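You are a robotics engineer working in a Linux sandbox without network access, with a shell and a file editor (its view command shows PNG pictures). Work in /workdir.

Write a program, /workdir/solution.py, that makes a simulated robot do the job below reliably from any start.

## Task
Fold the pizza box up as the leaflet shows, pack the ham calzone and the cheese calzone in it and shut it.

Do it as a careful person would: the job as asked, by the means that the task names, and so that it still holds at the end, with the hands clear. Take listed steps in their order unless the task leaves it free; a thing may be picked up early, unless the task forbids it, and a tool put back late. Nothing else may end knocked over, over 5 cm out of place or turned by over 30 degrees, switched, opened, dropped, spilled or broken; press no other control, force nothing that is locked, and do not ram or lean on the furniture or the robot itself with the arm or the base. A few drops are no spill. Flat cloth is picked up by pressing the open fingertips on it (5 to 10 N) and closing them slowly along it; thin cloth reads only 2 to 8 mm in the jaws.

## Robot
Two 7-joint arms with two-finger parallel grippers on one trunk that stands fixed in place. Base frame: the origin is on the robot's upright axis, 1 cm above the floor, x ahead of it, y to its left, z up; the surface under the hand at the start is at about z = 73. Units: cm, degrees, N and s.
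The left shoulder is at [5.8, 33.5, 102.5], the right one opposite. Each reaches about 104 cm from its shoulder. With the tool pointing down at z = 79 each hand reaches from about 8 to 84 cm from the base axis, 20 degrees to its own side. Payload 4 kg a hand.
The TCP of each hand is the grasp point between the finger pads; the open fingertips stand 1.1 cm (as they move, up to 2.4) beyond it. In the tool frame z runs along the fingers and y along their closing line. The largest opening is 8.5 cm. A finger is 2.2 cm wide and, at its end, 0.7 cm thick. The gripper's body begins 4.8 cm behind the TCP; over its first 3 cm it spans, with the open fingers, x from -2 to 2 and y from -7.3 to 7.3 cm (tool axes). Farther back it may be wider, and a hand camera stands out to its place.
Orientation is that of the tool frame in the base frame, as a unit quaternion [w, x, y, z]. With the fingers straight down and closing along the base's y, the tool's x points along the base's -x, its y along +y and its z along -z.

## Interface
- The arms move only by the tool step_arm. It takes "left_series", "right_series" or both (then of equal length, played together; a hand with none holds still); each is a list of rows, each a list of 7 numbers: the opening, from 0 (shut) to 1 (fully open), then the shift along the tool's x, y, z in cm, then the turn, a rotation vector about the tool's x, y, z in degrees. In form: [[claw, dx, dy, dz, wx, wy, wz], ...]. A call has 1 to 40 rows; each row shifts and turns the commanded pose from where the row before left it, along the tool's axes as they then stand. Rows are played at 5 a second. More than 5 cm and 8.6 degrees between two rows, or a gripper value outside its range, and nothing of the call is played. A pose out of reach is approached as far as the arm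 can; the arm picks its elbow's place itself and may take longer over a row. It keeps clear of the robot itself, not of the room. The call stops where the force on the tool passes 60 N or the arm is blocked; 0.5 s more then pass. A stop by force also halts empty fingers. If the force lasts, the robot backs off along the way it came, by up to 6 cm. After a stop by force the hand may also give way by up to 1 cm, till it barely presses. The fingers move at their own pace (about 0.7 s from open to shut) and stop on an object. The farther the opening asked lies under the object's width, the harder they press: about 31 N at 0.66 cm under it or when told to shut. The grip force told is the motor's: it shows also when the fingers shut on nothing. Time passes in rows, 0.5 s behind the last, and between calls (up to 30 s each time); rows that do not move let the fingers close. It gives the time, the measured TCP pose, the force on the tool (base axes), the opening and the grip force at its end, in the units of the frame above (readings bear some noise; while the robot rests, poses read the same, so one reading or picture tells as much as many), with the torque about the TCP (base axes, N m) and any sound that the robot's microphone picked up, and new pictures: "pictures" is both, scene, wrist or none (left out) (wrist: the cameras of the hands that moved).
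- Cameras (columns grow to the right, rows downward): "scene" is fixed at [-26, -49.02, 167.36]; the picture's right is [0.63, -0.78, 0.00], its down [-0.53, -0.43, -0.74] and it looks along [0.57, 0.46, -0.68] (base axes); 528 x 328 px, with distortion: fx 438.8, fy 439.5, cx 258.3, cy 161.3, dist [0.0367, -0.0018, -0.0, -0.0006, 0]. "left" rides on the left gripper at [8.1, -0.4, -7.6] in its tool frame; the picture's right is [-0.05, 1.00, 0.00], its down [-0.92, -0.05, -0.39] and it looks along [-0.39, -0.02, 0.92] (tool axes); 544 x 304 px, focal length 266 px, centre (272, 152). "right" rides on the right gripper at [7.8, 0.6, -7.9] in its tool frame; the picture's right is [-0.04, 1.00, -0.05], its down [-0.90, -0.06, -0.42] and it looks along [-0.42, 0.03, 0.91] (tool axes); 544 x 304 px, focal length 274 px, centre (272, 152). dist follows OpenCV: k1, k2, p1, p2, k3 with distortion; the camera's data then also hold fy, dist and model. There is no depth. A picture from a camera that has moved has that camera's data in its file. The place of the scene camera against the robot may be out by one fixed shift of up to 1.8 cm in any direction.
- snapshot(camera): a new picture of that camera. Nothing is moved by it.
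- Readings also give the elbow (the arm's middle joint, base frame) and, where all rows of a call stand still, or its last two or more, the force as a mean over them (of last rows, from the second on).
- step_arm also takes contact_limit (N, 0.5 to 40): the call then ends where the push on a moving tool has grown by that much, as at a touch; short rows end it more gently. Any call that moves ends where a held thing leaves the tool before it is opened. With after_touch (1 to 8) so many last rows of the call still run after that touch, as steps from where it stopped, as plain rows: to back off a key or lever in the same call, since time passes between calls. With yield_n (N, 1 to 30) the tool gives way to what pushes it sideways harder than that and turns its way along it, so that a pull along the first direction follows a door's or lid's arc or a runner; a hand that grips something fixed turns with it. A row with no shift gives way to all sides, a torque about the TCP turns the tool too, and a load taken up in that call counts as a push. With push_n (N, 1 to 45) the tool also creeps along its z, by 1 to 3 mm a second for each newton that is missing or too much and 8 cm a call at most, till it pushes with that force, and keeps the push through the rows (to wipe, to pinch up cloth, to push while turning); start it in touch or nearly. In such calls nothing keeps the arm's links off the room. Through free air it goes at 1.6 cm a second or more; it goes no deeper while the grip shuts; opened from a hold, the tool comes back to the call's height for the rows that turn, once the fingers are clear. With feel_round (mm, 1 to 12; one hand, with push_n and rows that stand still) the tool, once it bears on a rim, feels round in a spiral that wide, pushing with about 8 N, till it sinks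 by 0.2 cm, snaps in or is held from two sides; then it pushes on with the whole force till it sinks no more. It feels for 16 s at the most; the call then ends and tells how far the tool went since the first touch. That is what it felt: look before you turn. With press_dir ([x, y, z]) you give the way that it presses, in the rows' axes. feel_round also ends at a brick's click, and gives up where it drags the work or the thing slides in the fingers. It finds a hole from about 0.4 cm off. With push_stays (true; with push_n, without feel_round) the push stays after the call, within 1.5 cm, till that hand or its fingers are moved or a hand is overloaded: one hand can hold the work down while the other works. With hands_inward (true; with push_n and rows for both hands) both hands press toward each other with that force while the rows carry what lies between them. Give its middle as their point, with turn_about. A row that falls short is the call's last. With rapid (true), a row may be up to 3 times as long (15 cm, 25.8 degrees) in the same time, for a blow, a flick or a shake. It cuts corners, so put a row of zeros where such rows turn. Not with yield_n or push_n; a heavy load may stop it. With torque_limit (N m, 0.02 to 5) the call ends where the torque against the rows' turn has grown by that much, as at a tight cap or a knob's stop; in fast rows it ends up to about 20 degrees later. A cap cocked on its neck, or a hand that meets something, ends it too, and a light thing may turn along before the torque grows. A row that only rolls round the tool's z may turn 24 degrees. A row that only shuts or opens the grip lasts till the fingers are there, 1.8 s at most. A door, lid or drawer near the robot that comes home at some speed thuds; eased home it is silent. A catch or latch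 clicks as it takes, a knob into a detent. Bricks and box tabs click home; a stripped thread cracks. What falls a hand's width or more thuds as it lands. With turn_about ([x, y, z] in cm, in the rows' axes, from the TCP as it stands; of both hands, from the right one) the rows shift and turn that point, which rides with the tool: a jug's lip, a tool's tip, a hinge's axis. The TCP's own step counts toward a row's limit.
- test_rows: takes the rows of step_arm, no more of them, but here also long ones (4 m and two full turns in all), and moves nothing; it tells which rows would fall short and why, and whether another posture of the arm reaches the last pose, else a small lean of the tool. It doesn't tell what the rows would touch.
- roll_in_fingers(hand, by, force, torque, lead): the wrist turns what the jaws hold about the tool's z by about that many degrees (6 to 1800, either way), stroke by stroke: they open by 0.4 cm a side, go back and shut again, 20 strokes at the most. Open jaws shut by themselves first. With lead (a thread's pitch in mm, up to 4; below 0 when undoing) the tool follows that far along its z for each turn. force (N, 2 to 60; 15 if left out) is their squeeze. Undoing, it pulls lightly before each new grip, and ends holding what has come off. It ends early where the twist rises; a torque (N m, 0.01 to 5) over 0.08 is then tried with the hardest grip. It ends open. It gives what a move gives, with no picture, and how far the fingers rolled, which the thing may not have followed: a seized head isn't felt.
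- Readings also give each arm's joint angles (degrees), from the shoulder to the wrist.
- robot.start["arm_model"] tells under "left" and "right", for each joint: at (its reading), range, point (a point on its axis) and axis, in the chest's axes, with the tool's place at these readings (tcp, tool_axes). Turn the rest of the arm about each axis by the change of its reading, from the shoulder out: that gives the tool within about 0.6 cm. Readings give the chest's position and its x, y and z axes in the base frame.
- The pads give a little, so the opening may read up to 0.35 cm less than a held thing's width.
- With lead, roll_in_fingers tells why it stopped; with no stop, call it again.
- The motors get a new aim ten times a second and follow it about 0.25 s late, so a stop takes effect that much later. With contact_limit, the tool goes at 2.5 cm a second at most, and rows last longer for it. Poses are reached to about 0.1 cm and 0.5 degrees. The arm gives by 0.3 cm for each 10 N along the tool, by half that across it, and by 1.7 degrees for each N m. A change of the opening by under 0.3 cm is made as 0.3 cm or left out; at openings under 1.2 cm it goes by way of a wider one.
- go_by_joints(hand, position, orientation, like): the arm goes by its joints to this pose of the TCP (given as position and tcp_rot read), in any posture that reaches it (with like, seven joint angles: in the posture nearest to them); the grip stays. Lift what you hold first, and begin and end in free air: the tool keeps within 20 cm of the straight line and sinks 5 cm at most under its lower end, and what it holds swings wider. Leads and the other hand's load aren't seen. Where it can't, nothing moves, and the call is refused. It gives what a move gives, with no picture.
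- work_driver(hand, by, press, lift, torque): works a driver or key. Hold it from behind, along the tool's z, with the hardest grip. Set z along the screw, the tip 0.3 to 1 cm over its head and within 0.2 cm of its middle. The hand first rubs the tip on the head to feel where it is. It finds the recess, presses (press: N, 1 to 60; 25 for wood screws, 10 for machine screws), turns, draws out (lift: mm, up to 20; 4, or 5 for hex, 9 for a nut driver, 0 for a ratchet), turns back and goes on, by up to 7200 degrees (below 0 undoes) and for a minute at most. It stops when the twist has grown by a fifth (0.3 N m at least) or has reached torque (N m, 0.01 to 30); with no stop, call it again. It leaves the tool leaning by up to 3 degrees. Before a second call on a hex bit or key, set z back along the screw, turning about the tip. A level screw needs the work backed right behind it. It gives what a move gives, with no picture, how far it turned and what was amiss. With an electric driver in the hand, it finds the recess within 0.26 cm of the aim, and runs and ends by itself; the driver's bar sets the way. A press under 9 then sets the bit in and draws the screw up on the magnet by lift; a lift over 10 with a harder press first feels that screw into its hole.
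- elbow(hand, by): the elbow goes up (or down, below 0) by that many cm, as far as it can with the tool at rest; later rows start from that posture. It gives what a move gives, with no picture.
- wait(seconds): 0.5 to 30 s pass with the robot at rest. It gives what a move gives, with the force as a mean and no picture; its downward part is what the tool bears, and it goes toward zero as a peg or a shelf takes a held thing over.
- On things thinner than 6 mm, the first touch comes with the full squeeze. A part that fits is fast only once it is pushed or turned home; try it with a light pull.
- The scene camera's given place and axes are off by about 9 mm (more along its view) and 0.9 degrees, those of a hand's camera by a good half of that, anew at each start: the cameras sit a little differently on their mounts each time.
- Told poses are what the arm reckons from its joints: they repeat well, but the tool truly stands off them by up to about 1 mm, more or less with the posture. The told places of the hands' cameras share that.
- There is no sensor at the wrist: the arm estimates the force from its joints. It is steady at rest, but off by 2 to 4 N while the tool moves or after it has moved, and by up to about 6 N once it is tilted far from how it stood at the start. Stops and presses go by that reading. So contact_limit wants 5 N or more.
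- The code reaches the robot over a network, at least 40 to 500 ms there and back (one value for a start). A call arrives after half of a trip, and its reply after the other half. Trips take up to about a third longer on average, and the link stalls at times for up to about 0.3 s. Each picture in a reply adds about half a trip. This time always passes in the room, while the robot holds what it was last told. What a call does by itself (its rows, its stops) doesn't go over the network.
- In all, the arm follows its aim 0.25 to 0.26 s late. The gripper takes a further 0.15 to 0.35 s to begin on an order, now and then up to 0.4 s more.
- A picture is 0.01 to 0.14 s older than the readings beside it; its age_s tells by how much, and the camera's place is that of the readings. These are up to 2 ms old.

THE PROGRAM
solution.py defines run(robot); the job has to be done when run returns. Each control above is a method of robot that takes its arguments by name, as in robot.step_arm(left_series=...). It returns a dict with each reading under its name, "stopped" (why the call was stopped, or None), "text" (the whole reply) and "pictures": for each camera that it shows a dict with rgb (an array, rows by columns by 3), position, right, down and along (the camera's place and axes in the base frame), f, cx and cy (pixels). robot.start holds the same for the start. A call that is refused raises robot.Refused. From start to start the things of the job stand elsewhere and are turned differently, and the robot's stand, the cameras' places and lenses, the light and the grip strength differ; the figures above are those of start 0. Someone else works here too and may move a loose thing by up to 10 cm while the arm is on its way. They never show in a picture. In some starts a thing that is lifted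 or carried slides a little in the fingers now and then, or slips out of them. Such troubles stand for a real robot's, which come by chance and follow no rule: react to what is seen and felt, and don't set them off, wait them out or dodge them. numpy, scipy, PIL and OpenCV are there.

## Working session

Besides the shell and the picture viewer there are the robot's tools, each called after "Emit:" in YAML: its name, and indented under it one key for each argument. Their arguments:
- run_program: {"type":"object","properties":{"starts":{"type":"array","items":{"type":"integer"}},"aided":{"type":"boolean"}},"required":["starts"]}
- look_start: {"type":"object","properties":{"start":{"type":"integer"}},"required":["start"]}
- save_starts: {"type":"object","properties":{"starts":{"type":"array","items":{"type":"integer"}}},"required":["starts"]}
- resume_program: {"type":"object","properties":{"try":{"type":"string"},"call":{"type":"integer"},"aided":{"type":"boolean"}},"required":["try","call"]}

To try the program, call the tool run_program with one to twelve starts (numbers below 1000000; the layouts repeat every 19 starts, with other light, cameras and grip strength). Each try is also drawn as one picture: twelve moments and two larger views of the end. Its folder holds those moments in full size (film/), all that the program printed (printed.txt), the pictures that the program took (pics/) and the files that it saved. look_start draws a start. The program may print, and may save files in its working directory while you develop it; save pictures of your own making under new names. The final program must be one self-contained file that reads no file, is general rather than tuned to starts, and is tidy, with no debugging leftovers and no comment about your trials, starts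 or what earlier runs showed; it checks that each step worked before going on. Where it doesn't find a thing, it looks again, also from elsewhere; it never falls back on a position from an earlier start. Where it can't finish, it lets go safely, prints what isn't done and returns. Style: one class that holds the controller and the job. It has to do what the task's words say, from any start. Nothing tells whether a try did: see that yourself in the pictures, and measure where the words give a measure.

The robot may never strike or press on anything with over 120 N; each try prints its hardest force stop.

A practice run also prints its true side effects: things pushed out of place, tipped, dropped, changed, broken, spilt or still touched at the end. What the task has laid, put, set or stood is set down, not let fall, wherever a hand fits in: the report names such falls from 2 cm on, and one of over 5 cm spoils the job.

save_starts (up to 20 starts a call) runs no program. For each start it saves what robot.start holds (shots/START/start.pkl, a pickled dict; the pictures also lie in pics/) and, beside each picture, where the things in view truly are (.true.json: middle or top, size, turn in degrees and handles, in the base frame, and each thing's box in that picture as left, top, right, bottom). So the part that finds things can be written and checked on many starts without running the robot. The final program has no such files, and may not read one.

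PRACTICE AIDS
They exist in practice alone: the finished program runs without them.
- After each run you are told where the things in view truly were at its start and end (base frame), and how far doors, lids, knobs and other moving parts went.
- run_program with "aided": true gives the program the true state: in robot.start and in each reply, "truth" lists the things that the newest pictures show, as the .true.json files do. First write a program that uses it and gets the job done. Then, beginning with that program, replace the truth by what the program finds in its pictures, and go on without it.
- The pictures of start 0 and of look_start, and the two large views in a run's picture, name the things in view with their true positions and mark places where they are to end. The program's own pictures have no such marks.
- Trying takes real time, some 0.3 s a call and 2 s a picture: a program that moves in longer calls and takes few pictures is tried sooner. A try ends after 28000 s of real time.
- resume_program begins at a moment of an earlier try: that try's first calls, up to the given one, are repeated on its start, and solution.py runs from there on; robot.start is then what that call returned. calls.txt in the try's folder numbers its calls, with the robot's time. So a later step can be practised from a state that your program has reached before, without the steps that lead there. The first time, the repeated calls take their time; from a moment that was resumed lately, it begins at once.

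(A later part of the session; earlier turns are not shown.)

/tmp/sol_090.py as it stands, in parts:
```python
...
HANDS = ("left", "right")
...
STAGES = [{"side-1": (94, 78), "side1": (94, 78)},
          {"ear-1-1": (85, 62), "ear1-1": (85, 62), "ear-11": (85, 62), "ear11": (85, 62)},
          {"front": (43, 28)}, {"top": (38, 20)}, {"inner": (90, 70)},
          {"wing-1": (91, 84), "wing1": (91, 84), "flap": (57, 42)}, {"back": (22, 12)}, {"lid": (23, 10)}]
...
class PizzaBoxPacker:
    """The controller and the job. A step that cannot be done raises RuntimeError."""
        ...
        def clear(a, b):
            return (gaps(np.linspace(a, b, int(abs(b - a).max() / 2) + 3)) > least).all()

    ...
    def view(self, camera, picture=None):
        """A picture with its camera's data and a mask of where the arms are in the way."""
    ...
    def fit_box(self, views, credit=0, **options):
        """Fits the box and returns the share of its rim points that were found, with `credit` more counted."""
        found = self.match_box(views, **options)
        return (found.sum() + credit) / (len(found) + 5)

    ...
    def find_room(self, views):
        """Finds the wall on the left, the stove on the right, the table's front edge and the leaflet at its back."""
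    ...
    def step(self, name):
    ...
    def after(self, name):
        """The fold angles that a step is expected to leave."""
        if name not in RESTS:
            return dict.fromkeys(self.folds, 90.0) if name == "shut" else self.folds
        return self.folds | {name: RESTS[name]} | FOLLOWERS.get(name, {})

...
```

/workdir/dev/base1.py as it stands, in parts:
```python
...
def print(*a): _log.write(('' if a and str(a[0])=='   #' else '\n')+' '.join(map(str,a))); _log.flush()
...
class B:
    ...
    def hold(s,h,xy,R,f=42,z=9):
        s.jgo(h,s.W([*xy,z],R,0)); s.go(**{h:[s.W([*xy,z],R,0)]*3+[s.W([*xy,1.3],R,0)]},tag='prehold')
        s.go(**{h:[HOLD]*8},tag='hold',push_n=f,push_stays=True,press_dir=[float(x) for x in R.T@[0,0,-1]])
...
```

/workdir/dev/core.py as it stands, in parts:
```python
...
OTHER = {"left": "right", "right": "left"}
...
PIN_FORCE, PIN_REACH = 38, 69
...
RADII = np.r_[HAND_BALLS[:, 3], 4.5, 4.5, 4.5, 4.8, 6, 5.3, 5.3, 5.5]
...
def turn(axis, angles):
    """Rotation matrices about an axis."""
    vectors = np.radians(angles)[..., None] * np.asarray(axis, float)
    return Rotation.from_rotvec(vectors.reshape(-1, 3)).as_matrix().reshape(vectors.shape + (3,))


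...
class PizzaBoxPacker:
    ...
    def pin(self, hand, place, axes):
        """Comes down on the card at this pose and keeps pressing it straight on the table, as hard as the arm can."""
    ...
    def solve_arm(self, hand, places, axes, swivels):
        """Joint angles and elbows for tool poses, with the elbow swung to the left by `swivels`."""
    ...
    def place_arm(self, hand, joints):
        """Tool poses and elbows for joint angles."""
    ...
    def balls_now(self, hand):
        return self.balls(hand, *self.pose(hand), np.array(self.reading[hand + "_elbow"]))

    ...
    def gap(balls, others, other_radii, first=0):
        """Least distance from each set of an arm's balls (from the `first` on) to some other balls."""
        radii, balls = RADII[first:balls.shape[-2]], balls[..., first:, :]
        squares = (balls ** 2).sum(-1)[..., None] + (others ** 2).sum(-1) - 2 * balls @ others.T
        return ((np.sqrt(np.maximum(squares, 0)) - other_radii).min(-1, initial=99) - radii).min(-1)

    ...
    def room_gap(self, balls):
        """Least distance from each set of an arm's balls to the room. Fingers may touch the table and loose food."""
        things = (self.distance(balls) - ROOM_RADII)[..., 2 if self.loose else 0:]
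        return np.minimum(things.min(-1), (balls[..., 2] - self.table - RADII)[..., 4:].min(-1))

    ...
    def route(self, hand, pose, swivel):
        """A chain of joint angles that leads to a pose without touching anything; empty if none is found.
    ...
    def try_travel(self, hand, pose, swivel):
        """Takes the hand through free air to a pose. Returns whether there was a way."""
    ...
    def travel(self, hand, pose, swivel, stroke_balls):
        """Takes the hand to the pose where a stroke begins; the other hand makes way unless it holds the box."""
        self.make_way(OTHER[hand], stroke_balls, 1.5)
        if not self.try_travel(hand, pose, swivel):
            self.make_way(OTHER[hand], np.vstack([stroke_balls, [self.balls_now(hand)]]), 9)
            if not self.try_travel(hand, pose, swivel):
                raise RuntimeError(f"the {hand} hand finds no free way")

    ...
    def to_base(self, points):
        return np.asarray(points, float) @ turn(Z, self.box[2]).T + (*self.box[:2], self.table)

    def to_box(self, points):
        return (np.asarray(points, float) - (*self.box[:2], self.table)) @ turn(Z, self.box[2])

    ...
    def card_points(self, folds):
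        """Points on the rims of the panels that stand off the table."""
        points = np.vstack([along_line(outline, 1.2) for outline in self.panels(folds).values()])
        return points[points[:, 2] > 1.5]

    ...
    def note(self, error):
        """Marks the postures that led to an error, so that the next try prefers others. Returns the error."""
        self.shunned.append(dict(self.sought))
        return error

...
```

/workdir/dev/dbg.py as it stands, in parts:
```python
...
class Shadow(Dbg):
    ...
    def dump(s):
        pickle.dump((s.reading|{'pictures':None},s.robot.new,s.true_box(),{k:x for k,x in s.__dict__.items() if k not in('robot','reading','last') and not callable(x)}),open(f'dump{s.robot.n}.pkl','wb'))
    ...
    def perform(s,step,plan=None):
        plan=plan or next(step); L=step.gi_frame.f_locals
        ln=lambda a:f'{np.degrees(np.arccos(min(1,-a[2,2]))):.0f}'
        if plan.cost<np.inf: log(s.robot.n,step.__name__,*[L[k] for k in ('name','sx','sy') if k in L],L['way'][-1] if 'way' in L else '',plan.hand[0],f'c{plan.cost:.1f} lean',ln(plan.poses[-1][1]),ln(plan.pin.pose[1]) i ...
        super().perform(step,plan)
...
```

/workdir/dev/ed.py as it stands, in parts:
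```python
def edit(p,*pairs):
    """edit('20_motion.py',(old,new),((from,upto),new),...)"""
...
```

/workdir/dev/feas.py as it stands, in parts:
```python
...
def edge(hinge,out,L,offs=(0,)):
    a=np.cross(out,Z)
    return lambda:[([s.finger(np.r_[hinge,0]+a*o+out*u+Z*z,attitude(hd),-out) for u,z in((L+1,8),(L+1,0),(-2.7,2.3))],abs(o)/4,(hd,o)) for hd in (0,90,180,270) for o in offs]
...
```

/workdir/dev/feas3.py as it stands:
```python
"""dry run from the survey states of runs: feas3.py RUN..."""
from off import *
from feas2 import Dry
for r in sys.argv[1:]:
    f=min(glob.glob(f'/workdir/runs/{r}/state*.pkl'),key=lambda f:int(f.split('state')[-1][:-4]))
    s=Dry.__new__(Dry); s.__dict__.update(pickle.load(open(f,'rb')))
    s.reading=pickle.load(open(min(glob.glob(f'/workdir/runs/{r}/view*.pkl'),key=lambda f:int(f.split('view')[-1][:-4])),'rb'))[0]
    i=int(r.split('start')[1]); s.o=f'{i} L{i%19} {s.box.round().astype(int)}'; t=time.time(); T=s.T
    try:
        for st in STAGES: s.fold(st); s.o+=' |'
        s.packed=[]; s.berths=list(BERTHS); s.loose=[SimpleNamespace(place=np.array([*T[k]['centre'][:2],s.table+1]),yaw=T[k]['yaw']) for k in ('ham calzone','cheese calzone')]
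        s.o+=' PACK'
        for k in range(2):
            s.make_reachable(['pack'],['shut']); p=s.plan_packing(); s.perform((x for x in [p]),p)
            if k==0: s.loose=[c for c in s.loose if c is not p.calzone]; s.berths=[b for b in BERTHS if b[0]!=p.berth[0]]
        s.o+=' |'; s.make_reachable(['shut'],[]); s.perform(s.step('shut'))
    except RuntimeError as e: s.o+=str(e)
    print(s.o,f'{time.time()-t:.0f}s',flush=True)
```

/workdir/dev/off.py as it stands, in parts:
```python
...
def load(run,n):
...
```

```bash
cd /workdir; cat > solution.py <<'E'
import pickle
def run(robot):
    r={k:v for k,v in robot.start.items() if k!='pictures'}
    pickle.dump(r,open('reading.pkl','wb'))
    for k in ('left_position','right_position','right_tcp_rot','right_joint angles','right_elbow','left_joint angles'): print(k,r[k])
E
cat dev/sv.py; sed -n '/def pins/,$p' src/30_box.py | tail -n +20; sed -n '1,/def find_food/p' src/60_room.py; ls runs/090_start211/pics | head -30 | tr '\n' ' '
```

```text
from vis import *
import glob,os
def runs(): return sorted(glob.glob('/workdir/runs/049_*')+glob.glob('/workdir/runs/050_*'),key=lambda d:int(d.split('start')[1]))
def load(d):
    i=int(d.split('start')[1]); s,st=job(i); V,T,B=pickle.load(open(d+'/views.pkl','rb'))
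    for v in V: v.rgb=np.float32(v.rgb); v.colour=np.log(cv2.GaussianBlur(v.rgb,(0,0),.8)+8)
    if os.path.exists(d+'/cal.pkl'): s.box,s.table,s.mounts=pickle.load(open(d+'/cal.pkl','rb'))
    if os.path.exists(d+'/room.pkl'): s.__dict__.update(pickle.load(open(d+'/room.pkl','rb')))
    return i,s,V,T,B
if __name__=='__main__':
  for d in runs():
    i,s,V,T,B=load(d); S=pickle.load(open(glob.glob(d+'/state*.pkl')[0],'rb')); s.box,s.table,s.mounts=S['box'],S['table'],S['mounts']
    z=np.mean([T[k]['pivot'][2] for k in T if 'pivot' in T[k]]+[T['pizza box']['centre'][2]])-.15
    r=s.fit_box(V[:2]+V[3:7],True,1.0); print(i,np.array(r),s.box-B,'dz %.2f'%(s.table-z),T['pizza box']['foot_top_z'][0],'%.2f'%s.table,s.mounts['left'],s.mounts['right'])
    pickle.dump((s.box,s.table,s.mounts),open(d+'/cal.pkl','wb'))

    # ---- Seeing the room and the food ----

    def grid(self, origin, angle, aheads, asides, high=0.0):
        """Points over the table, in rows that lie one behind the other in the direction of `angle`."""
        points = np.stack(np.meshgrid(aheads, asides, self.table + high, indexing="ij"), -1)[:, :, 0]
        return points @ turn(Z, -angle) + (*origin[:2], 0)

    def colours(self, view, grid, hide_box=False):
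        """The logarithms of the colours at a grid of points; NaN where they are not seen."""
        image = view.colour.copy()
        for outline in self.panels(self.folds).values() if hide_box else ():
            corners = [np.int32(self.project(view, self.to_base(outline)))]
            cv2.polylines(cv2.fillPoly(image, corners, [np.nan] * 3), corners, True, [np.nan] * 3, 8)
        return self.sample(view, image, self.project(view, grid))

    def find_edge(self, views, angles, aheads, asides, changes):
        """The line on the table, within a span from the box, beyond which the colour changes most in one of some ways.

        Returns the direction across it and the plane whose normal points back from it to the box.
        """
        best, aheads = (-np.inf,), np.arange(*aheads, 0.25)
        for angle in angles:
            grid = self.grid(self.box, angle, aheads, np.arange(*asides))
            colours = np.hstack([self.colours(view, grid, hide_box=True) for view in views])
            colours[np.tile(self.distance(grid, "food") < 1, len(views))] = np.nan
            rises = np.nansum(np.clip((colours[4:] - colours[:-4]) @ np.transpose(changes), -0.3, 0.3), 1).max(1)
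            best = max(best, (rises.max(), angle, aheads[rises.argmax() + 2]))
        strength, angle, far = best
        if strength < 2:
            raise RuntimeError("the room round the box cannot be made out")
        return angle, -np.array([cos(angle), sin(angle), 0, far + self.box[:2] @ (cos(angle), sin(angle))])

    def find_wall(self, views):
        return self.find_edge(views, np.arange(65, 115, 0.5), (8, 60), (-40, 20), [BRIGHTER])

    def find_room(self, views):
        """Finds the wall on the left, the stove on the right, the table's front edge and the leaflet at its back."""
        left, wall = self.find_wall(views)
        to_wall = self.box[:2] @ wall[:2] - wall[3]
        self.obstacles = {"wall": np.array([wall])}
        _, stove = self.find_edge(views, [left - 180], (55 - to_wall, 85 - to_wall), (-10, 35), [-BRIGHTER])
        to_stove = self.box[:2] @ stove[:2] - stove[3]
        _, front = self.find_edge(views, [left + 90], (4, 30), (-to_wall, to_stove), [-BRIGHTER, 2 * WARMER])
        self.table_edges = np.array([wall, stove, front])
        self.obstacles["stove"] = np.array([stove, -front + (0, 0, 0, 3), (*Z, self.table + STOVE_HEIGHT)])
        self.obstacles["pots"] = np.array([stove - (0, 0, 0, 3), -front - (0, 0, 0, 25), (*Z, self.table + POT_HEIGHT)])
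        self.find_food(views)
        between = 3 - to_stove, to_wall - 3
        ahead, foot = self.find_edge(views, np.arange(-115, -65) + left, (12, 55), between, [BRIGHTER])
        face = turn(Z, ahead) @ (-cos(LEAFLET_LEAN), 0, sin(LEAFLET_LEAN))
        self.obstacles["leaflet"] = np.array([(*face, face @ (foot[:3] * foot[3] + Z * self.table)),
                                              (*Z, self.table + LEAFLET_HEIGHT)])

    def on_table(self, points, margins=0.0):
        return (points @ self.table_edges[:, :3].T > self.table_edges[:, 3] + margins).all(-1)

    def warmth(self, view, grid, hide_box=False):
        """By how much each point of a grid is more golden than the table and the card, and how many times brighter."""
        around = self.grid(self.box, 0, np.arange(-70.0, 70), np.arange(-70.0, 70))
        table, colours = self.colours(view, around, hide_box)[self.on_table(around)], self.colours(view, grid, hide_box)
        return (colours @ WARMER - np.nanpercentile(table @ WARMER, 20),
                np.exp(colours @ BRIGHTER - np.nanmedian(table @ BRIGHTER)))

    def find_food(self, views):
000_left.json 000_left.png 000_right.json 000_right.png 000_scene.json 000_scene.png 005_left.json 005_left.png 009_left.json 009_left.png 012_left.json 012_left.png 017_right.json 017_right.png 022_left.json 022_left.png 030_right.json 030_right.png 037_left.json 037_left.png 038_right.json 038_right.png 056_left.json 056_left.png 063_left.json 063_left.png 064_right.json 064_right.png 082_left.json 082_left.png 
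```

Emit:
resume_program:
  try: "090_start211"
  call: 331

```text
start 211: the program ran to its end; ended at 1029 s after 0 calls; force stops 0; side effects: none; picture: runs/091_start211/film.png
truly, at the start (base frame, cm): pizza box middle [58.3, 17.5, 74.7], turned -109.0 degrees; ham calzone middle [48.3, -8.0, 76.8], turned -142.0 degrees; pizza box inside top [58.4, 17.5, 74.8], turned -109.0 degrees; cheese calzone middle [58.7, -5.4, 76.8], turned -125.0 degrees; pizza box left front ear middle [52.0, 30.1, 74.7], turned to -0.0 degrees (shut 90.0, open 0.0); pizza box left side middle [61.5, 26.8, 74.7], turned to 0.0 degrees (shut 90.0, open 0.0); pizza box front wall middle [49.0, 20.7, 74.7], turned to -0.0 degrees (shut 90.0, open 0.0); baking board middle [54.5, -6.0, 75.0], turned 84.0 degrees; pizza box wall top middle [46.6, 21.5, 74.7], turned to -0.0 degrees (shut 90.0, open 0.0); pizza box inner wall middle [44.3, 22.3, 74.7], turned to -0.0 degrees (shut 90.0, open 0.0); pizza box left back ear middle [70.7, 23.6, 74.7], turned to 0.0 degrees (shut 90.0, open 0.0); pizza box back wall middle [67.6, 14.4, 74.7], turned to -0.0 degrees (shut 90.0, open 0.0); pizza box right front ear middle [45.6, 11.5, 74.7], turned to -0.0 degrees (shut 90.0, open 0.0); pizza box right side middle [55.1, 8.3, 74.7], turned to 0.0 degrees (shut 90.0, open 0.0); pizza box right back ear middle [64.3, 5.1, 74.7], turned to 0.0 degrees (shut 90.0, open 0.0); pizza box left lid wing middle [79.5, 19.6, 74.7], turned to 0.0 degrees (shut 90.0, open 0.0)
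truly, at the end (base frame, cm): pizza box middle [54.4, 14.3, 74.7], turned -8.0 degrees; ham calzone middle [48.3, -8.0, 76.8], turned -142.0 degrees; pizza box inside top [54.5, 14.5, 74.8], turned -8.0 degrees; cheese calzone middle [58.7, -5.4, 76.8], turned -125.0 degrees; pizza box wall top middle [53.4, 7.0, 79.0], turned to 92.7 degrees (shut 90.0, open 0.0); pizza box front wall middle [53.4, 6.7, 76.8], turned to 89.3 degrees (shut 90.0, open 0.0); pizza box inner wall middle [53.5, 7.4, 76.8], turned to 86.4 degrees (shut 90.0, open 0.0); baking board middle [54.5, -6.0, 75.0], turned 84.0 degrees; pizza box left side middle [46.9, 15.4, 76.8], turned to 90.5 degrees (shut 90.0, open 0.0); pizza box lid flap middle [58.1, 39.8, 82.1], turned to 58.1 degrees (shut 90.0, open 0.0); pizza box left lid wing middle [50.0, 33.4, 80.1], turned to 93.0 degrees (shut 90.0, open 0.0); pizza box right side middle [62.0, 13.2, 76.8], turned to 89.3 degrees (shut 90.0, open 0.0); pizza box right lid wing middle [64.2, 31.4, 80.1], turned to 89.1 degrees (shut 90.0, open 0.0); pizza box lid middle [57.0, 32.6, 78.4], turned to -8.6 degrees (shut 90.0, open 0.0); pizza box left back ear middle [50.4, 22.5, 76.8], turned to 85.3 degrees (shut 90.0, open 0.0); pizza box right back ear middle [60.7, 21.1, 76.8], turned to 81.6 degrees (shut 90.0, open 0.0)
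truly, parts that move: pizza box left front ear turns from 90 (shut) to 0 (open) degrees: -0 at the start, -78.5 to 152.3 on the way, 89.6 at the end; pizza box left side turns from 90 (shut) to 0 (open) degrees: 0 at the start, 0 to 160.8 on the way, 90.5 at the end; pizza box front wall turns from 90 (shut) to 0 (open) degrees: -0 at the start, -0 to 90.7 on the way, 89.3 at the end; pizza box wall top turns from 90 (shut) to 0 (open) degrees: -0 at the start, -0.3 to 98.1 on the way, 92.7 at the end; pizza box inner wall turns from 90 (shut) to 0 (open) degrees: -0 at the start, -3.5 to 109.1 on the way, 86.4 at the end; pizza box left back ear turns from 90 (shut) to 0 (open) degrees: 0 at the start, -78.5 to 153 on the way, 85.3 at the end; pizza box back wall turns from 90 (shut) to 0 (open) degrees: -0 at the start, -0.4 to 67.6 on the way, 24.6 at the end; pizza box right front ear turns from 90 (shut) to 0 (open) degrees: -0 at the start, -73.1 to 150 on the way, 89.5 at the end
left_position [55.49, 29.22, 103.49]
right_position [46.02, -1.01, 88.54]
right_tcp_rot [0.003, 0.068, 0.998, -0.001]
right_joint angles [37.1, 36.1, -2.5, 86.7, 2.0, 57.1, 132.0]
right_elbow [26.09, -18.49, 136.51]
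left_joint angles [-3.8, 26.6, -0.8, 75.2, -12.0, 79.2, 95.4]
```

```bash
cd /workdir; cp /tmp/sol_090.py solution.py; sed -n '/def plan_solo/,$p' src/30_box.py; sed -n '/def raise_back/,/def shut_lid/p' src/40_fold.py; cat > dev/rebuild.py <<'E'
"""State of an unaided run from its survey pictures."""
from off import *
def pic(f):
    p=json.load(open(f[:-4]+'.json')); p['rgb']=np.array(Image.open(f).convert('RGB')); return p
def rebuild(run,box0,table,reading):
    d=f'/workdir/runs/{run}'; st=pickle.load(open(f'/workdir/shots/{int(run.split("start")[1])%19}/start.pkl','rb'))
    s=PizzaBoxPacker(SimpleNamespace(start=st)); s.box=np.array(box0,float); s.table=table
    F=[f for f in sorted(glob.glob(d+'/pics/*t.png')) if '/000_' not in f][:4]; V=[]
    for f in F:
        v=s.view(f.split('_')[-1][:-4],pic(f)); v.clear[:]=1; v.clear[165:,215:330]=0; v.clear[235:,80:470]=0; V.append(v)
    print('fit',s.fit_box(V,calibrate=True)); s.find_room(V); s.reading=reading
    s.shoulder={h:np.array(reading['chest position'])+(6,33*k,0) for h,k in zip(HANDS,(1,-1))}
    return s
E
cat > /tmp/a.py <<'E'
from rebuild import *
R=pickle.load(open('/workdir/runs/091_start211/reading.pkl','rb'))
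s=rebuild('090_start211',(58.3,17.5,-109),74.52,R)
s.box=np.array([54.4,14.3,-8.])
for st in STAGES[:-1]:
    for n in st: s.folds=s.after(n)
s.folds['back']=24.6
print(s.folds); print(s.obstacles)
pickle.dump({k:v for k,v in s.__dict__.items() if k!='robot'},open('/tmp/s211.pkl','wb'))
for k in range(3):
    p=next(s.step('lid')); print(p.hand,p.cost,[k for k in p.__dict__])
    break
E
dev/py /tmp/a.py
```

```text
    def plan_solo(self, strokes, hands=HANDS):
        """Picks the hand and the stroke that suit each other best."""
        best = SimpleNamespace(cost=np.inf)
        for hand in hands if strokes else ():
            work = self.postures(hand, *self.stacked(strokes))
            if len(work.costs) and work.costs[0] < best.cost:
                poses, _, tag = strokes[work.index[0]]
                best = SimpleNamespace(cost=work.costs[0], hand=hand, poses=poses, tag=tag, swivel=work.swivels[0],
                                       balls=work.balls[0], pin=None)
        return best

    def pick_pin(self, pins, hold, stroke_balls, limit=np.inf):
        """The best of the holder's postures that leaves room for a stroke of the other arm, or None."""
        alive = np.arange(min(np.searchsorted(hold.costs, limit), 1200))
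        gaps = np.full(len(alive), 99.0)
        for balls in stroke_balls[::-1]:
            gaps = np.minimum(gaps, self.gap(hold.balls[alive, 0], balls, RADII))
            alive, gaps = alive[gaps > 0.3], gaps[gaps > 0.3]
        arm = stroke_balls[:, WRIST_BALL:]
        arms = self.gap(hold.balls[alive, 0], arm.reshape(-1, 3), np.tile(RADII[WRIST_BALL:], len(arm)), WRIST_BALL)
        costs = hold.costs[alive] + np.maximum(0, 2.5 - gaps) + np.maximum(0, 3 - arms / 3) ** 2
        if costs.min(initial=np.inf) >= limit:
            return None
        best = alive[costs.argmin()]
        return SimpleNamespace(cost=costs.min(), swivel=hold.swivels[best], balls=hold.balls[best],
                               pose=(pins[0][hold.index[best], 0], pins[1][hold.index[best], 0]))

    def plan_pair(self, strokes, pins, alone=0):
        """Picks a hand, a stroke and a pin for the other hand. The first `alone` poses are passed without the pin."""
        best = SimpleNamespace(cost=np.inf)
        for hand in HANDS if strokes else ():
            work = self.postures(hand, *self.stacked(strokes))
            if not len(work.costs) or work.costs[0] > best.cost:
                continue
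            places, axes, costs = pins
            strain = np.maximum(norm((places - self.shoulder[OTHER[hand]])[:, 0, :2]) - PIN_REACH + 2, 0) / 4
            hold = self.postures(OTHER[hand], places, axes, costs + strain)
            for index, swivel, balls, cost in zip(work.index, work.swivels, work.balls, work.costs):
                pin = self.pick_pin(pins, hold, balls[alone:], best.cost - cost)
                if pin:
                    poses, _, tag = strokes[index]
                    best = SimpleNamespace(cost=cost + pin.cost, hand=hand, poses=poses, tag=tag, swivel=swivel,
                                           balls=balls, pin=pin)
        return best

    def take_places(self, plan):
        """Brings the working hand to where its stroke begins, after the other has pinned the box if that is planned."""
        if plan.cost == np.inf:
            raise RuntimeError("the work is out of reach")
        if plan.pin:
            holder, (place, axes), balls = OTHER[plan.hand], plan.pin.pose, plan.pin.balls
            self.travel(holder, (place + Z * 8, axes), plan.pin.swivel, np.vstack([balls, balls + Z * 8]))
            self.track_box([holder])
            self.pin(holder, *plan.pin.pose)
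        self.travel(plan.hand, plan.poses[0][:2], plan.swivel, plan.balls)

    def raise_back(self):
        """Pushes the lid from behind until the back wall stands and the lid's own crease is broken."""
        def behind(axes, angle, short, off=0.0):
            return self.finger(self.behind_lid(min(angle, 90), max(angle - 90, 0), short) + Y * off, axes, -Y)

        keys = (20, -8, 3), (20, 3.5, 3), (90, 2), (140, 2)
        strokes = [([behind(axes, *key) for key in keys], cost, axes) for axes, cost in attitudes((90, 270), (0, 180))]
        spots = [(x, -7.6, WALL + CARD, abs(x) / 8) for x in (-3, 0, 3)]
        hand, axes = yield self.plan_pair(strokes, self.pin_choices(spots, [self.folds | {"back": 90, "lid": 50}]))
        self.descend(hand, behind(axes, *keys[1]))
        push = [behind(axes, angle, np.interp(angle, (20, 60), (3.5, 2))) for angle in range(20, 141, 5)]
        self.glide(hand, push, pace=1, rest=10)
        self.glide(hand, [*(behind(axes, angle, 2) for angle in range(130, 50, -10)), behind(axes, 55, -6)], pace=1.5)

    def shut_lid(self):
fit 0.9668411867364747
{'side-1': 90, 'side1': 90, 'ear-1-1': 90, 'ear1-1': 90, 'ear-11': 85, 'ear11': 85, 'front': 90, 'top': 90, 'inner': 90, 'wing-1': 91, 'wing1': 91, 'flap': 57, 'back': 24.6, 'lid': 0.0}
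{'wall': array([[ -0.1,  -1. ,  -0. , -57.8]]), 'stove': array([[  0.1,   1. ,  -0. , -11.5],
       [ -1. ,   0.1,   0. , -41.1],
       [  0. ,   0. ,   1. ,  97.5]]), 'pots': array([[  0.1,   1. ,  -0. , -14.5],
       [ -1. ,   0.1,   0. , -69.1],
       [  0. ,   0. ,   1. , 117.5]]), 'food 0 on the board': array([[  0.1,   1. ,   0. ,   7.9],
       [ -1. ,   0.1,   0. , -44.8],
       [ -0.1,  -1. ,   0. ,   6.6],
       [  1. ,  -0.1,   0. ,  65.5],
       [  0. ,   0. ,   1. ,  78. ]]), 'leaflet': array([[ -1. ,   0.1,   0.3, -72. ],
       [  0. ,   0. ,   1. , 101.5]])}
left 3.223872160119149 ['cost', 'hand', 'poses', 'tag', 'swivel', 'balls', 'pin']
```

```bash
cd /workdir; cat > /tmp/a.py <<'E'
from off import *
s=PizzaBoxPacker.__new__(PizzaBoxPacker); s.__dict__.update(pickle.load(open('/tmp/s211.pkl','rb')))
rng=np.random.default_rng(0); b0=s.box.copy()
for t in range(5):
  s.box=b0+rng.normal(size=3)*(.2,.2,.5); s.shunned=[]
  for k in range(3):
    p=next(s.step('lid')); h=OTHER[p.hand]; place,axes=p.pin.pose
    pose=(place+Z*8,axes); goal=s.solve_arm(h,*pose,np.array(p.pin.swivel))[0]
    balls=np.vstack([p.pin.balls,p.pin.balls+Z*8])
    g=s.gap(s.balls_now(p.hand),balls.reshape(-1,3),np.tile(RADII,2))
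    B=s.balls(h,*s.place_arm(h,goal)); card=s.to_base(s.card_points(s.folds))
    way=s.route(h,pose,p.pin.swivel)
    print(p.hand,'%.1f'%p.cost,'pin',s.to_box(place),goal,'aside gap %.1f'%g,'room %.1f other %.1f card %.1f'%(s.room_gap(B),s.gap(B,s.balls_now(p.hand),RADII),s.gap(B,card,1.)),len(way))
    s.note(0)
E
dev/py /tmp/a.py; python3 - <<'E'
import json,glob
for f in sorted(glob.glob('/workdir/runs/090_start211/pics/3[2-4]*.json')):
    p=json.load(open(f)); print(f[-14:],p['position'],p['down'])
E
```

```text
left 3.2 pin [-0.5 -8.4  6.9] [  52.2   34.6   26.1  108.1  -87.6   24.9 -174.2] aside gap 19.7 room 5.8 other 19.7 card 7.1 0
left 3.2 pin [-0.5 -8.4  6.9] [  52.2   34.6   26.1  108.1  -87.6   24.9 -174.2] aside gap 19.7 room 5.8 other 19.7 card 7.1 0
left 3.2 pin [-0.5 -8.4  6.9] [  52.2   34.6   26.1  108.1  -87.6   24.9 -174.2] aside gap 19.7 room 5.8 other 19.7 card 7.1 0
left 3.2 pin [-0.5 -8.4  6.9] [  52.3   34.6   26.1  108.2  -87.8   24.8 -174.1] aside gap 19.7 room 5.7 other 19.7 card 7.1 0
left 3.2 pin [-0.5 -8.4  6.9] [  52.3   34.6   26.1  108.2  -87.8   24.8 -174.1] aside gap 19.7 room 5.7 other 19.7 card 7.1 0
left 3.2 pin [-0.5 -8.4  6.9] [  52.3   34.6   26.1  108.2  -87.8   24.8 -174.1] aside gap 19.7 room 5.7 other 19.7 card 7.1 0
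left 3.3 pin [-0.5 -8.4  6.9] [  52.6   34.8   26.   107.7  -87.4   24.2 -175.4] aside gap 19.5 room 6.1 other 19.5 card 7.1 0
left 3.3 pin [-0.5 -8.4  6.9] [  52.6   34.8   26.   107.7  -87.4   24.2 -175.4] aside gap 19.5 room 6.1 other 19.5 card 7.1 0
left 3.3 pin [-0.5 -8.4  6.9] [  52.6   34.8   26.   107.7  -87.4   24.2 -175.4] aside gap 19.5 room 6.1 other 19.5 card 7.1 0
left 3.2 pin [-0.5 -8.4  6.9] [  52.7   34.4   26.3  108.8  -88.4   24.6 -173.8] aside gap 19.8 room 5.7 other 19.8 card 7.1 0
left 3.2 pin [-0.5 -8.4  6.9] [  52.7   34.4   26.3  108.8  -88.4   24.6 -173.8] aside gap 19.8 room 5.7 other 19.8 card 7.1 0
left 3.2 pin [-0.5 -8.4  6.9] [  52.7   34.4   26.3  108.8  -88.4   24.6 -173.8] aside gap 19.8 room 5.7 other 19.8 card 7.1 0
left 3.2 pin [-0.5 -8.4  6.9] [  53.5   34.1   26.4  109.3  -89.2   23.8 -173.9] aside gap 19.7 room 5.9 other 19.7 card 7.1 0
left 3.2 pin [-0.5 -8.4  6.9] [  53.5   34.1   26.4  109.3  -89.2   23.8 -173.9] aside gap 19.7 room 5.9 other 19.7 card 7.1 0
left 3.2 pin [-0.5 -8.4  6.9] [  53.5   34.1   26.4  109.3  -89.2   23.8 -173.9] aside gap 19.7 room 5.9 other 19.7 card 7.1 0
321_right.json [50.89, 14.11, 94.86] [0.9649, -0.2144, 0.1515]
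/327_left.json [44.14, 35.06, 92.69] [0.4212, -0.7875, 0.4499]
328_right.json [50.53, 13.62, 86.3] [0.9605, -0.2201, 0.1703]
/342_left.json [56.1, 20.77, 109.31] [-0.5718, -0.7782, 0.2599]
/348_left.json [50.83, -7.09, 115.23] [-0.9949, 0.0874, 0.051]
```

```bash
cd /workdir; grep -n "\.pin\b\|plan_pair\|pick_pin" src/*.py | cut -c1-170; sed -n '/def pin_choices/,/def plan_solo/p' src/30_box.py; sed -n '/def shut_lid/,$p' src/40_fold.py
```

```text
src/30_box.py:108:    def pick_pin(self, pins, hold, stroke_balls, limit=np.inf):
src/30_box.py:124:    def plan_pair(self, strokes, pins, alone=0):
src/30_box.py:135:                pin = self.pick_pin(pins, hold, balls[alone:], best.cost - cost)
src/30_box.py:146:        if plan.pin:
src/30_box.py:147:            holder, (place, axes), balls = OTHER[plan.hand], plan.pin.pose, plan.pin.balls
src/30_box.py:148:            self.travel(holder, (place + Z * 8, axes), plan.pin.swivel, np.vstack([balls, balls + Z * 8]))
src/30_box.py:150:            self.pin(holder, *plan.pin.pose)
src/40_fold.py:7:        return self.plan_pair(strokes, self.pin_choices(spots, [self.folds, self.folds | after]))
src/40_fold.py:114:        return self.plan_pair(strokes, self.pin_choices(spots, [self.folds]))
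src/40_fold.py:193:        hand, (sx, axes) = yield self.plan_pair(strokes, self.pin_choices(spots, [self.folds | {"back": 90}]))
src/40_fold.py:211:        hand, axes = yield self.plan_pair(strokes, self.pin_choices(spots, [self.folds | {"back": 90, "lid": 50}]))
src/40_fold.py:230:        plan = self.plan_pair(strokes, self.stacked(stops), alone=2)
src/40_fold.py:231:        backing, plan.pin = getattr(plan, "pin", None), None
src/70_job.py:204:        self.track_box(HANDS if plan.pin else [plan.hand])
    def pin_choices(self, spots, folds):
        """Poses that put the lowest corner of the shut fingers on a spot (x, y, z, cost) and keep off raised card.

        A corner would slip off the top of a wall, so there the fingers bear with a whole edge.
        """
        leans, on_wall = [(0, 0), *product((14, 26, 38), range(0, 360, 30))], spots[0][2] > WALL
        choices = [(heading + lean[1] * on_wall, lean)
                   for heading, lean in product(range(0, 360, 90 if on_wall else 45), leans)]
        axes = np.array([attitude(heading, *lean) for heading, lean in choices])
        corners = np.c_[np.clip(-8 * axes[:, 2, :2], -1, 1) * TIP_CORNER, np.full(len(axes), TIP)]
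        spots = np.repeat(np.array(spots, float), len(axes), 0)
        copies = len(spots) // len(axes)
        places = spots[:, :3] - np.tile(np.einsum("nij,nj->ni", axes, corners), (copies, 1))
        costs = spots[:, 3] + np.tile([(lean / 30) ** 2 for _, (lean, _) in choices], copies)
        axes = np.tile(axes, (copies, 1, 1))
        balls = places[:, None] + HAND_BALLS[:, :3] @ np.swapaxes(axes, 1, 2)
        card = np.vstack([self.card_points(each) for each in folds])
        keep = self.gap(balls, card, 0.9, first=2 * on_wall) > 0
        keep &= self.on_table(self.to_base(spots[:, :3]), 1.5)
        return self.to_base(places[keep])[:, None], turn(Z, self.box[2]) @ axes[keep, None], costs[keep]

    @staticmethod
    def stacked(strokes):
        places, axes = (np.array([[pose[part] for pose in poses] for poses, _, _ in strokes]) for part in (0, 1))
        return places, axes, [cost for _, cost, _ in strokes]

    def plan_solo(self, strokes, hands=HANDS):
    def shut_lid(self):
        """The rear jaw leads the lid down, the front jaw bends the flap in and the other hand backs the box."""
        angles = along_line([(self.folds["back"], self.folds["lid"]), (88, 44), (89, 66)], 6)
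        rears = [self.behind_lid(back, lid, 2.7)[1:] for back, lid in angles]
        lead = [(rear - (7, 0), rear) for rear in (rears[0] + (2.5, 8), rears[0] + (2.5, 0), *rears)]
        fronts = (-7.3, 9.7), (-7.1, 8.2), (-6.4, 7.1), (-6, 6.3), (-6.15, 5), (-7.2, 5), (-8.2, 5.2)
        rears = (66, 3.5), (67, 4), (69, 4.5), (72, 4.5), (81, 4.5), (87, 4.2), (87, 4.2)
        tuck = [(front, self.behind_lid(90, *rear)[1:]) for front, rear in zip(fronts, rears)]
        at_edge = not self.on_table(self.to_base(self.panels(self.folds)["floor"]), 2.5).all()
        strokes = [([self.astride(*tips, axes) for tips in (*lead[:2], lead[-1], *tuck[::3])],
                    cost + AWKWARD * at_edge, axes) for axes, cost in attitudes((0, 180), (0, 180))]
        stops = [([self.finger(point, turn(X, -3) @ axes, -Y) for point in ((0, 7.4, 3.4), (0, 9.4, 11))],
                  cost / 2, None) for axes, cost in attitudes((90, 270), range(0, 181, 45))]
        plan = self.plan_pair(strokes, self.stacked(stops), alone=2)
        backing, plan.pin = getattr(plan, "pin", None), None
        hand, axes = yield plan
        backer, (stop, stop_axes), back_off = OTHER[hand], backing.pose, turn(Z, self.box[2]) @ Y * 2
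        self.set_jaws(hand, 7)
        try:
            self.stroke(hand, [self.astride(*tips, axes) for tips in lead], limit=20)
            self.folds = self.folds | {"back": 90, "lid": 66}
            if not self.try_travel(backer, (stop + back_off + Z * 7.6, stop_axes), backing.swivel):
                raise RuntimeError("the hand finds no way behind the box")
            self.descend(backer, (stop + back_off, stop_axes), (stop, stop_axes))
            self.stroke(hand, [self.astride(*tips, axes) for tips in tuck], pace=0.25, rest=3, limit=25)
        except RuntimeError:
            self.set_jaws(hand, 7)
            self.rise(hand, 21)
            raise
        self.folds = self.after("shut")
        self.withdraw(hand)
        self.stroke(hand, [self.finger((0, -4.5, WALL + CARD + high), axes) for high in (3, 0.1)], rest=5, limit=30)
        self.glide(backer, [(stop + back_off, stop_axes)], pace=0.8)

    def slide_box(self, way):
        """Takes a side wall in the jaws and slides the box over the table through a chain of poses."""
        def holding(sx, axes):
            place, axes = self.finger((sx * (HALF + 0.15), 0, 1.2), axes)
            place, axes = self.to_box(place), turn(Z, -self.box[2]) @ axes
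            poses = list(zip(self.spread(way, place[None])[:, 0], turn(Z, way[:, 2]) @ axes))
            return [(poses[0][0] + Z * 7, poses[0][1]), *poses, (poses[-1][0] + Z * 7, poses[-1][1])]

        strokes = [(holding(sx, axes), cost, (sx, axes)) for sx in (-1, 1) if self.folds[f"side{sx}"] > 70
                   for axes, cost in attitudes((90, 270), (90, 270), [20])]
        hand, grip = yield self.plan_solo(strokes)
        way[0] = self.box
        poses = holding(*grip)
        self.set_jaws(hand, 2.5)
        self.descend(hand, *poses[:2])
        self.gripping = hand
        self.set_jaws(hand, 0)
        self.glide(hand, poses[2:-1], pace=0.8, rest=2)
        self.box = way[-1]
```

```bash
cd /workdir; cat > /tmp/e.py <<'E'
from ed import edit
edit('30_box.py',
("""        A corner would slip off the top of a wall, so there the fingers bear with a whole edge.
""","""        A corner would slip off the top of a wall, so there the fingers bear with a whole edge. Each pose comes after
        one from which the hand descends to it.
"""),
("""        return self.to_base(places[keep])[:, None], turn(Z, self.box[2]) @ axes[keep, None], costs[keep]
""","""        places, axes = self.to_base(places[keep]), turn(Z, self.box[2]) @ axes[keep]
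        return np.stack([places + Z * 8, places], 1), np.stack([axes, axes], 1), costs[keep]
"""),
("self.gap(hold.balls[alive, 0], balls, RADII)","self.gap(hold.balls[alive, 1], balls, RADII)"),
("self.gap(hold.balls[alive, 0], arm.reshape","self.gap(hold.balls[alive, 1], arm.reshape"),
("pose=(pins[0][hold.index[best], 0], pins[1][hold.index[best], 0]))","poses=list(zip(pins[0][hold.index[best]], pins[1][hold.index[best]])))"),
("[:, 0, :2]) - PIN_REACH","[:, 1, :2]) - PIN_REACH"),
("""            holder, (place, axes), balls = OTHER[plan.hand], plan.pin.pose, plan.pin.balls
            self.travel(holder, (place + Z * 8, axes), plan.pin.swivel, np.vstack([balls, balls + Z * 8]))
""","""            holder, (hover, pose) = OTHER[plan.hand], plan.pin.poses
            self.travel(holder, hover, plan.pin.swivel, plan.pin.balls)
"""),
("self.pin(holder, *plan.pin.pose)","self.pin(holder, *pose)"))
edit('40_fold.py',("((0, 7.4, 3.4), (0, 9.4, 11))","((0, 9.4, 11), (0, 7.4, 3.4))"),
("backer, (stop, stop_axes), back_off = OTHER[hand], backing.pose,","backer, (hover, (stop, stop_axes)), back_off = OTHER[hand], backing.poses,"),
("self.try_travel(backer, (stop + back_off + Z * 7.6, stop_axes), backing.swivel)","self.try_travel(backer, hover, backing.swivel)"))
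E
dev/py /tmp/e.py; grep -n "pin\.pose\|\.pose\b[^(]" dev/dbg.py dev/feas*.py | cut -c1-220; python3 dev/mk.py; ls -d runs/08[6-9]_* | awk -F start '{print $2%19, $0}' | sort -n | awk '{a[$1]=$2} END{for(k=0;k<19;k++) printf "%s ", substr(a[k],6)}'
```

```text
dev/dbg.py:103:        if plan.cost<np.inf: log(s.robot.n,step.__name__,*[L[k] for k in ('name','sx','sy') if k in L],L['way'][-1] if 'way' in L else '',plan.hand[0],f'c{plan.cost:.1f} lean',ln(plan.poses[-1][1]),ln(plan
089_start152 089_start153 087_start116 087_start117 089_start156 088_start138 089_start158 089_start178 089_start160  089_start162 088_start144 088_start145 088_start146 089_start166 087_start129 089_start168 087_start131 088_start151 
```

```bash
cd /workdir; sed -i 's/plan\.pin\.pose\[1\]/plan.pin.poses[1][1]/' dev/dbg.py; sed -n 103p dev/dbg.py | cut -c180-; ls -d runs/0[78]*_start* | awk -F start '$2%19==9'; (dev/py feas3.py 089_start152 089_start153 087_start116 087_start117 089_start156 088_start138 089_start158 089_start178 089_start160 > /tmp/fa.txt 2>&1 &  dev/py feas3.py 089_start162 088_start144 088_start145 088_start146 089_start166 087_start129 089_start168 087_start131 088_start151 > /tmp/fb.txt 2>&1; wait); cat /tmp/fa.txt /tmp/fb.txt
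```

```text
plan.poses[-1][1]),ln(plan.pin.poses[1][1]) if plan.pin else '')
runs/083_start66
runs/085_start85
152 L0 [  43   13 -129] r2.7' l3.6 | l1.7 l1.9 r2.1 r3.3' | r4.0'' | l2.3 | l4.1' | MOVEr[  36   28 -149] r2.1 l3.0' l3.3 | r2.9' | MOVEr[ 41  11 -59] l2.5 | PACK r3.7 r4.0 | l4.2 32s
153 L1 [ 63  31 -73] r4.7'' l5.7 | MOVEl[ 51  30 -43] r2.4' l2.9 l3.4 r4.8' | MOVEl[  65   27 -113] r3.7'' | r3.4'' | MOVEl[ 59  23 -83] r4.4'' | MOVEl[  62   47 -193] r3.8' r4.6'' l6.4 | MOVEl[  55   25 -353] l3.9' | MOVEl[  55   21 -353] l5.7 | PACK l3.4 l4.2 | MOVEl[  60   28 -293] r3.7'' 51s
116 L2 [  58   17 -109] l2.0 r6.2'' | l2.3 r2.7 l3.3 r3.4' | MOVEl[  65   13 -129] r3.7'' | l4.4 | l5.9 | MOVEl[  58   37 -169] r2.8' l4.1 r4.1' | MOVEl[54 15 -9] l1.9' | l5.1 | PACK l3.4 l3.7 | MOVEl[ 62  20 131] l1.8 38s
117 L3 [ 56  29 -25] r3.7'' l4.8 | r2.1' r3.0' l3.9 l4.0 | r4.1' | r2.8' | MOVEl[50 26  5] r2.7' | MOVEl[ 67  27 135] r2.5 l4.0' l4.5' | MOVEl[50 18  5] l0.8' | l4.6 | PACK l5.4'out of reach 53s
156 L4 [69 12 24] l5.6'' r6.1' | MOVEl[ 64  17 114] r2.1 l3.0 l4.7 l4.9' | MOVEl[ 64  10 124] l3.1' | l3.1 | l3.9' | MOVEl[ 78  25 134] r4.3' r4.7' r5.3'' | MOVEl[62 10 -6] l2.2' | MOVEl[62  6 -6] l4.4 | PACK r3.3 r4.1 | MOVEl[67 10 14] r4.2'' 44s
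138 L5 [58 16  1] l2.7 r10.6' | l1.6 r2.1' l2.3 l3.0 | MOVEl[ 57  16 -49] r2.4 | r1.6 | r3.4 | MOVEl[  59   32 -169] r3.2' l4.1' r4.3 | MOVEl[ 55  12 -39] l1.2' | l3.3 | PACK l3.2 r3.5 | MOVEl[61 10 91] l3.2' 46s
158 L6 [ 43  18 -45] r3.5 l4.5'' | l1.8 l1.1 r2.0 r2.4' | r1.9 | r1.3 | r3.1 | MOVEr[  38   31 -145] r2.2 l3.1 l3.4' | r3.1' | MOVEr[ 39  14 -65] l2.4 | PACK r3.7 r4.6' | MOVEl[45 13 85] l1.7 35s
178 L7 [40 21  8] l2.1 r3.4' | l1.0 r1.0 r1.9 r4.7' | MOVEl[45 21 38] r2.2 | r1.9 | r3.4 | MOVEl[ 42  36 158] l3.0 r3.0' r3.5' | MOVEl[42 14 -2] l2.0' | l6.3 | PACK r8.8 MOVEr[ 38  16 -92] r5.5' | r3.3' 68s
160 L8 [ 41  12 -89] l3.7 MOVEl[ 51  19 -59] l3.3 | r1.7 l1.7 l1.6 l2.8 | r1.5 | r1.6 | r3.8' | MOVEr[  41   30 -149] r2.3 r3.3 l3.3 | r3.1' | MOVEr[ 42  13 -69] l2.4 | PACK r3.1 r3.8 | MOVEr[  47   14 -259] l1.7 46s
162 L10 [ 50  11 -59] l3.0 r5.2' | r1.7 l1.9 r2.3' l2.8 | MOVEl[ 56  13 -59] r1.8 | r1.5 | r3.8' | MOVEl[ 50 -14   1] r2.5 l2.6 l3.4 | l2.7' | MOVEr[ 47   7 -29] l3.4 | PACK r3.8 MOVEr[  50    7 -189] l6.8'' | l3.2 53s
144 L11 [ 56  26 -97] l4.3 MOVEl[ 52  31 -87] r4.5' | r2.6' l3.1 l5.0' l5.9 | MOVEl[ 64  23 -87] r4.4' | r2.4' | r5.2'' | MOVEl[  60   48 -197] r4.5' r4.7'' r4.5'' | MOVEl[  56   26 -367] l3.8' | l6.3 | PACK l4.3 l4.1' | MOVEl[  60   29 -297] r4.0'' 46s
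145 L12 [ 55  13 -98] l2.8 r5.0'' | l1.7 r2.0 r2.9 l2.5 | MOVEl[ 56   5 -58] r1.8 | r1.5 | r2.4 | MOVEl[ 52   6 -38] r4.5'' l4.5 r5.2'' | l0.9' | l3.3 | PACK r3.6 r4.7' | MOVEl[54  5 62] r2.8 46s
146 L13 [  57   15 -102] l2.8 r5.4'' | l1.8 r2.2 r2.2' l3.3 | MOVEl[ 57  10 -62] r1.8 | r1.6 | r3.5 | MOVEl[ 47  -8 -32] l2.5 l3.7' l4.3' | l1.0' | MOVEl[50  5 -2] l3.2 | PACK r3.7out of reach 47s
166 L14 [ 52  37 -88] l5.2 MOVEl[ 46  38 -28] r5.5'' | MOVEl[ 47  34 -58] l3.0 r3.1' l4.9 l7.5 | MOVEl[  59   35 -108] r3.6'' | r5.0'' | MOVEl[ 48  35 -78] r5.4'' | MOVEl[  47   54 -148] r6.7'' l7.5 l14.3'' | MOVEl[ 46  36 -38] l5.0' | l4.2 | PACK l3.6 l4.2 | MOVEl[ 55  42 102] l6.0 55s
129 L15 [ 61  25 -49] l5.1 MOVEl[58 26  1] l4.5 | MOVEl[ 54  23 -19] r1.5 l2.1 l2.2 r2.3' | MOVEl[58 18  1] r2.4 | r0.9 | r2.7' | MOVEl[  54   44 -159] l4.4 r4.9'' r5.4' | MOVEl[58 14 11] l1.0' | l4.0 | PACK l6.0' MOVEl[ 62  25 131] l6.7'' | l2.7 70s
168 L16 [ 41  16 -69] l4.0 MOVEr[ 42  21 -29] l3.3 | l1.5 r2.0 r2.1' l2.4' | r3.3 | r1.1 | r2.6 | MOVEl[58 15 71] r3.0' l3.2 r3.8' | r1.4' | MOVEr[ 43  14 -79] l2.8 | PACK l3.6 r3.5 | r4.1'' 43s
131 L17 [ 60  20 -79] l4.2 r6.4'' | l2.6 r3.2 l4.7' l4.7' | MOVEl[ 68  15 -89] r2.8' | r4.0' | MOVEl[59 19 -9] r2.9' | MOVEl[ 72  34 141] r4.1'' r4.3 l4.9 | MOVEl[57 16  1] l2.0' | l4.7 | PACK r3.4 l5.9' | MOVEl[ 64  21 141] l3.1 45s
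151 L18 [  60   13 -103] l3.7' MOVEl[ 53  17 -63] l4.5 | l1.7 l1.9 r2.6 l2.8 | MOVEl[ 64  17 -83] r2.7' | r2.7' | r5.7' | MOVEl[82 16 87] r2.7' l4.2 r5.0 | MOVEl[ 58  13 -23] l2.7' | MOVEl[67 13 27] l6.0 | PACK l3.6 MOVEl[63 13 57] r4.0 | r3.8'' 62s
```

```bash
cd /workdir; cat dev/py; rm -rf /tmp/old; mkdir /tmp/old; cp dev/*.py /tmp/old/; cat /tmp/src_090/*.py > /tmp/old/core.py; cd /tmp/old; export OMP_NUM_THREADS=1 OPENBLAS_NUM_THREADS=1; (python3 feas3.py 089_start166 088_start138 089_start178 > /tmp/fa.txt 2>&1 &  python3 feas3.py 089_start153 088_start144 087_start131 > /tmp/fb.txt 2>&1; wait); cat /tmp/fa.txt /tmp/fb.txt
```

```text
#!/bin/sh
cd /workdir/dev; PYTHONPATH=/workdir/dev:$PYTHONPATH exec python3 "$@"
166 L14 [ 52  37 -88] l5.2 MOVEl[ 46  38 -28] r5.5'' | MOVEl[ 47  34 -58] l3.0 r3.1' l5.0 l7.2 | MOVEl[  59   35 -108] r3.6'' | r5.0'' | MOVEl[ 48  35 -78] r5.4'' | MOVEl[  47   54 -148] r6.7'' l7.6 l14.1'' | MOVEl[ 46  36 -38] l4.8' | l3.9 | PACK l3.6 l4.2 | MOVEl[ 55  42 102] l6.0 50s
138 L5 [58 16  1] l2.7 r10.6' | l1.6 r2.1' l2.4 l3.0 | MOVEl[ 57  16 -49] r2.4 | r1.6 | r3.4 | MOVEl[  59   32 -169] r3.1' l4.2' r4.4 | MOVEl[ 55  12 -39] l1.2' | l2.7 | PACK l3.2 r3.5 | MOVEl[61 10 91] l3.1' 42s
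178 L7 [40 21  8] l2.2 r3.4' | l1.0 r1.1 r1.9 l4.7' | MOVEl[45 21 38] r2.3 | r1.9 | r3.6 | MOVEl[ 42  36 158] l3.0 r3.1' r3.6' | MOVEl[42 14 -2] l2.0' | l6.2 | PACK r8.8 MOVEr[ 38  16 -92] r5.5' | r3.3' 61s
153 L1 [ 63  31 -73] r4.7'' l5.7 | MOVEl[ 51  30 -43] r2.4' l2.9 l3.4 r4.4' | MOVEl[  65   27 -113] r3.7'' | r3.4'' | MOVEl[ 59  23 -83] r4.4'' | MOVEl[  62   47 -193] r3.8' r4.6'' l6.3 | MOVEl[  55   25 -353] l3.9' | MOVEl[  56   27 -403] l5.3' | PACK l3.3 l4.5 | MOVEl[  61   25 -263] l3.4 44s
144 L11 [ 56  26 -97] l4.4 MOVEl[ 52  31 -87] r4.5' | r2.6' l3.1 l4.9' l5.8 | MOVEl[ 64  23 -87] r4.4' | r2.4' | r5.2'' | MOVEl[  60   48 -197] r4.5' r4.7'' r4.5'' | MOVEl[  52   26 -357] l3.3' | l6.8 | PACK l4.3 l4.1' | MOVEl[  59   27 -267] l3.8 39s
131 L17 [ 60  20 -79] l4.2 r6.4'' | l2.5 r2.8 l4.7' l4.7' | MOVEl[ 68  15 -89] r2.7' | r4.0' | MOVEl[59 19 -9] r2.9' | MOVEl[ 72  34 141] r4.1'' r4.3 l4.9 | MOVEl[57 16  1] l2.0' | l4.7 | PACK r3.4 l5.9' | MOVEl[ 64  21 141] l3.1 41s
```

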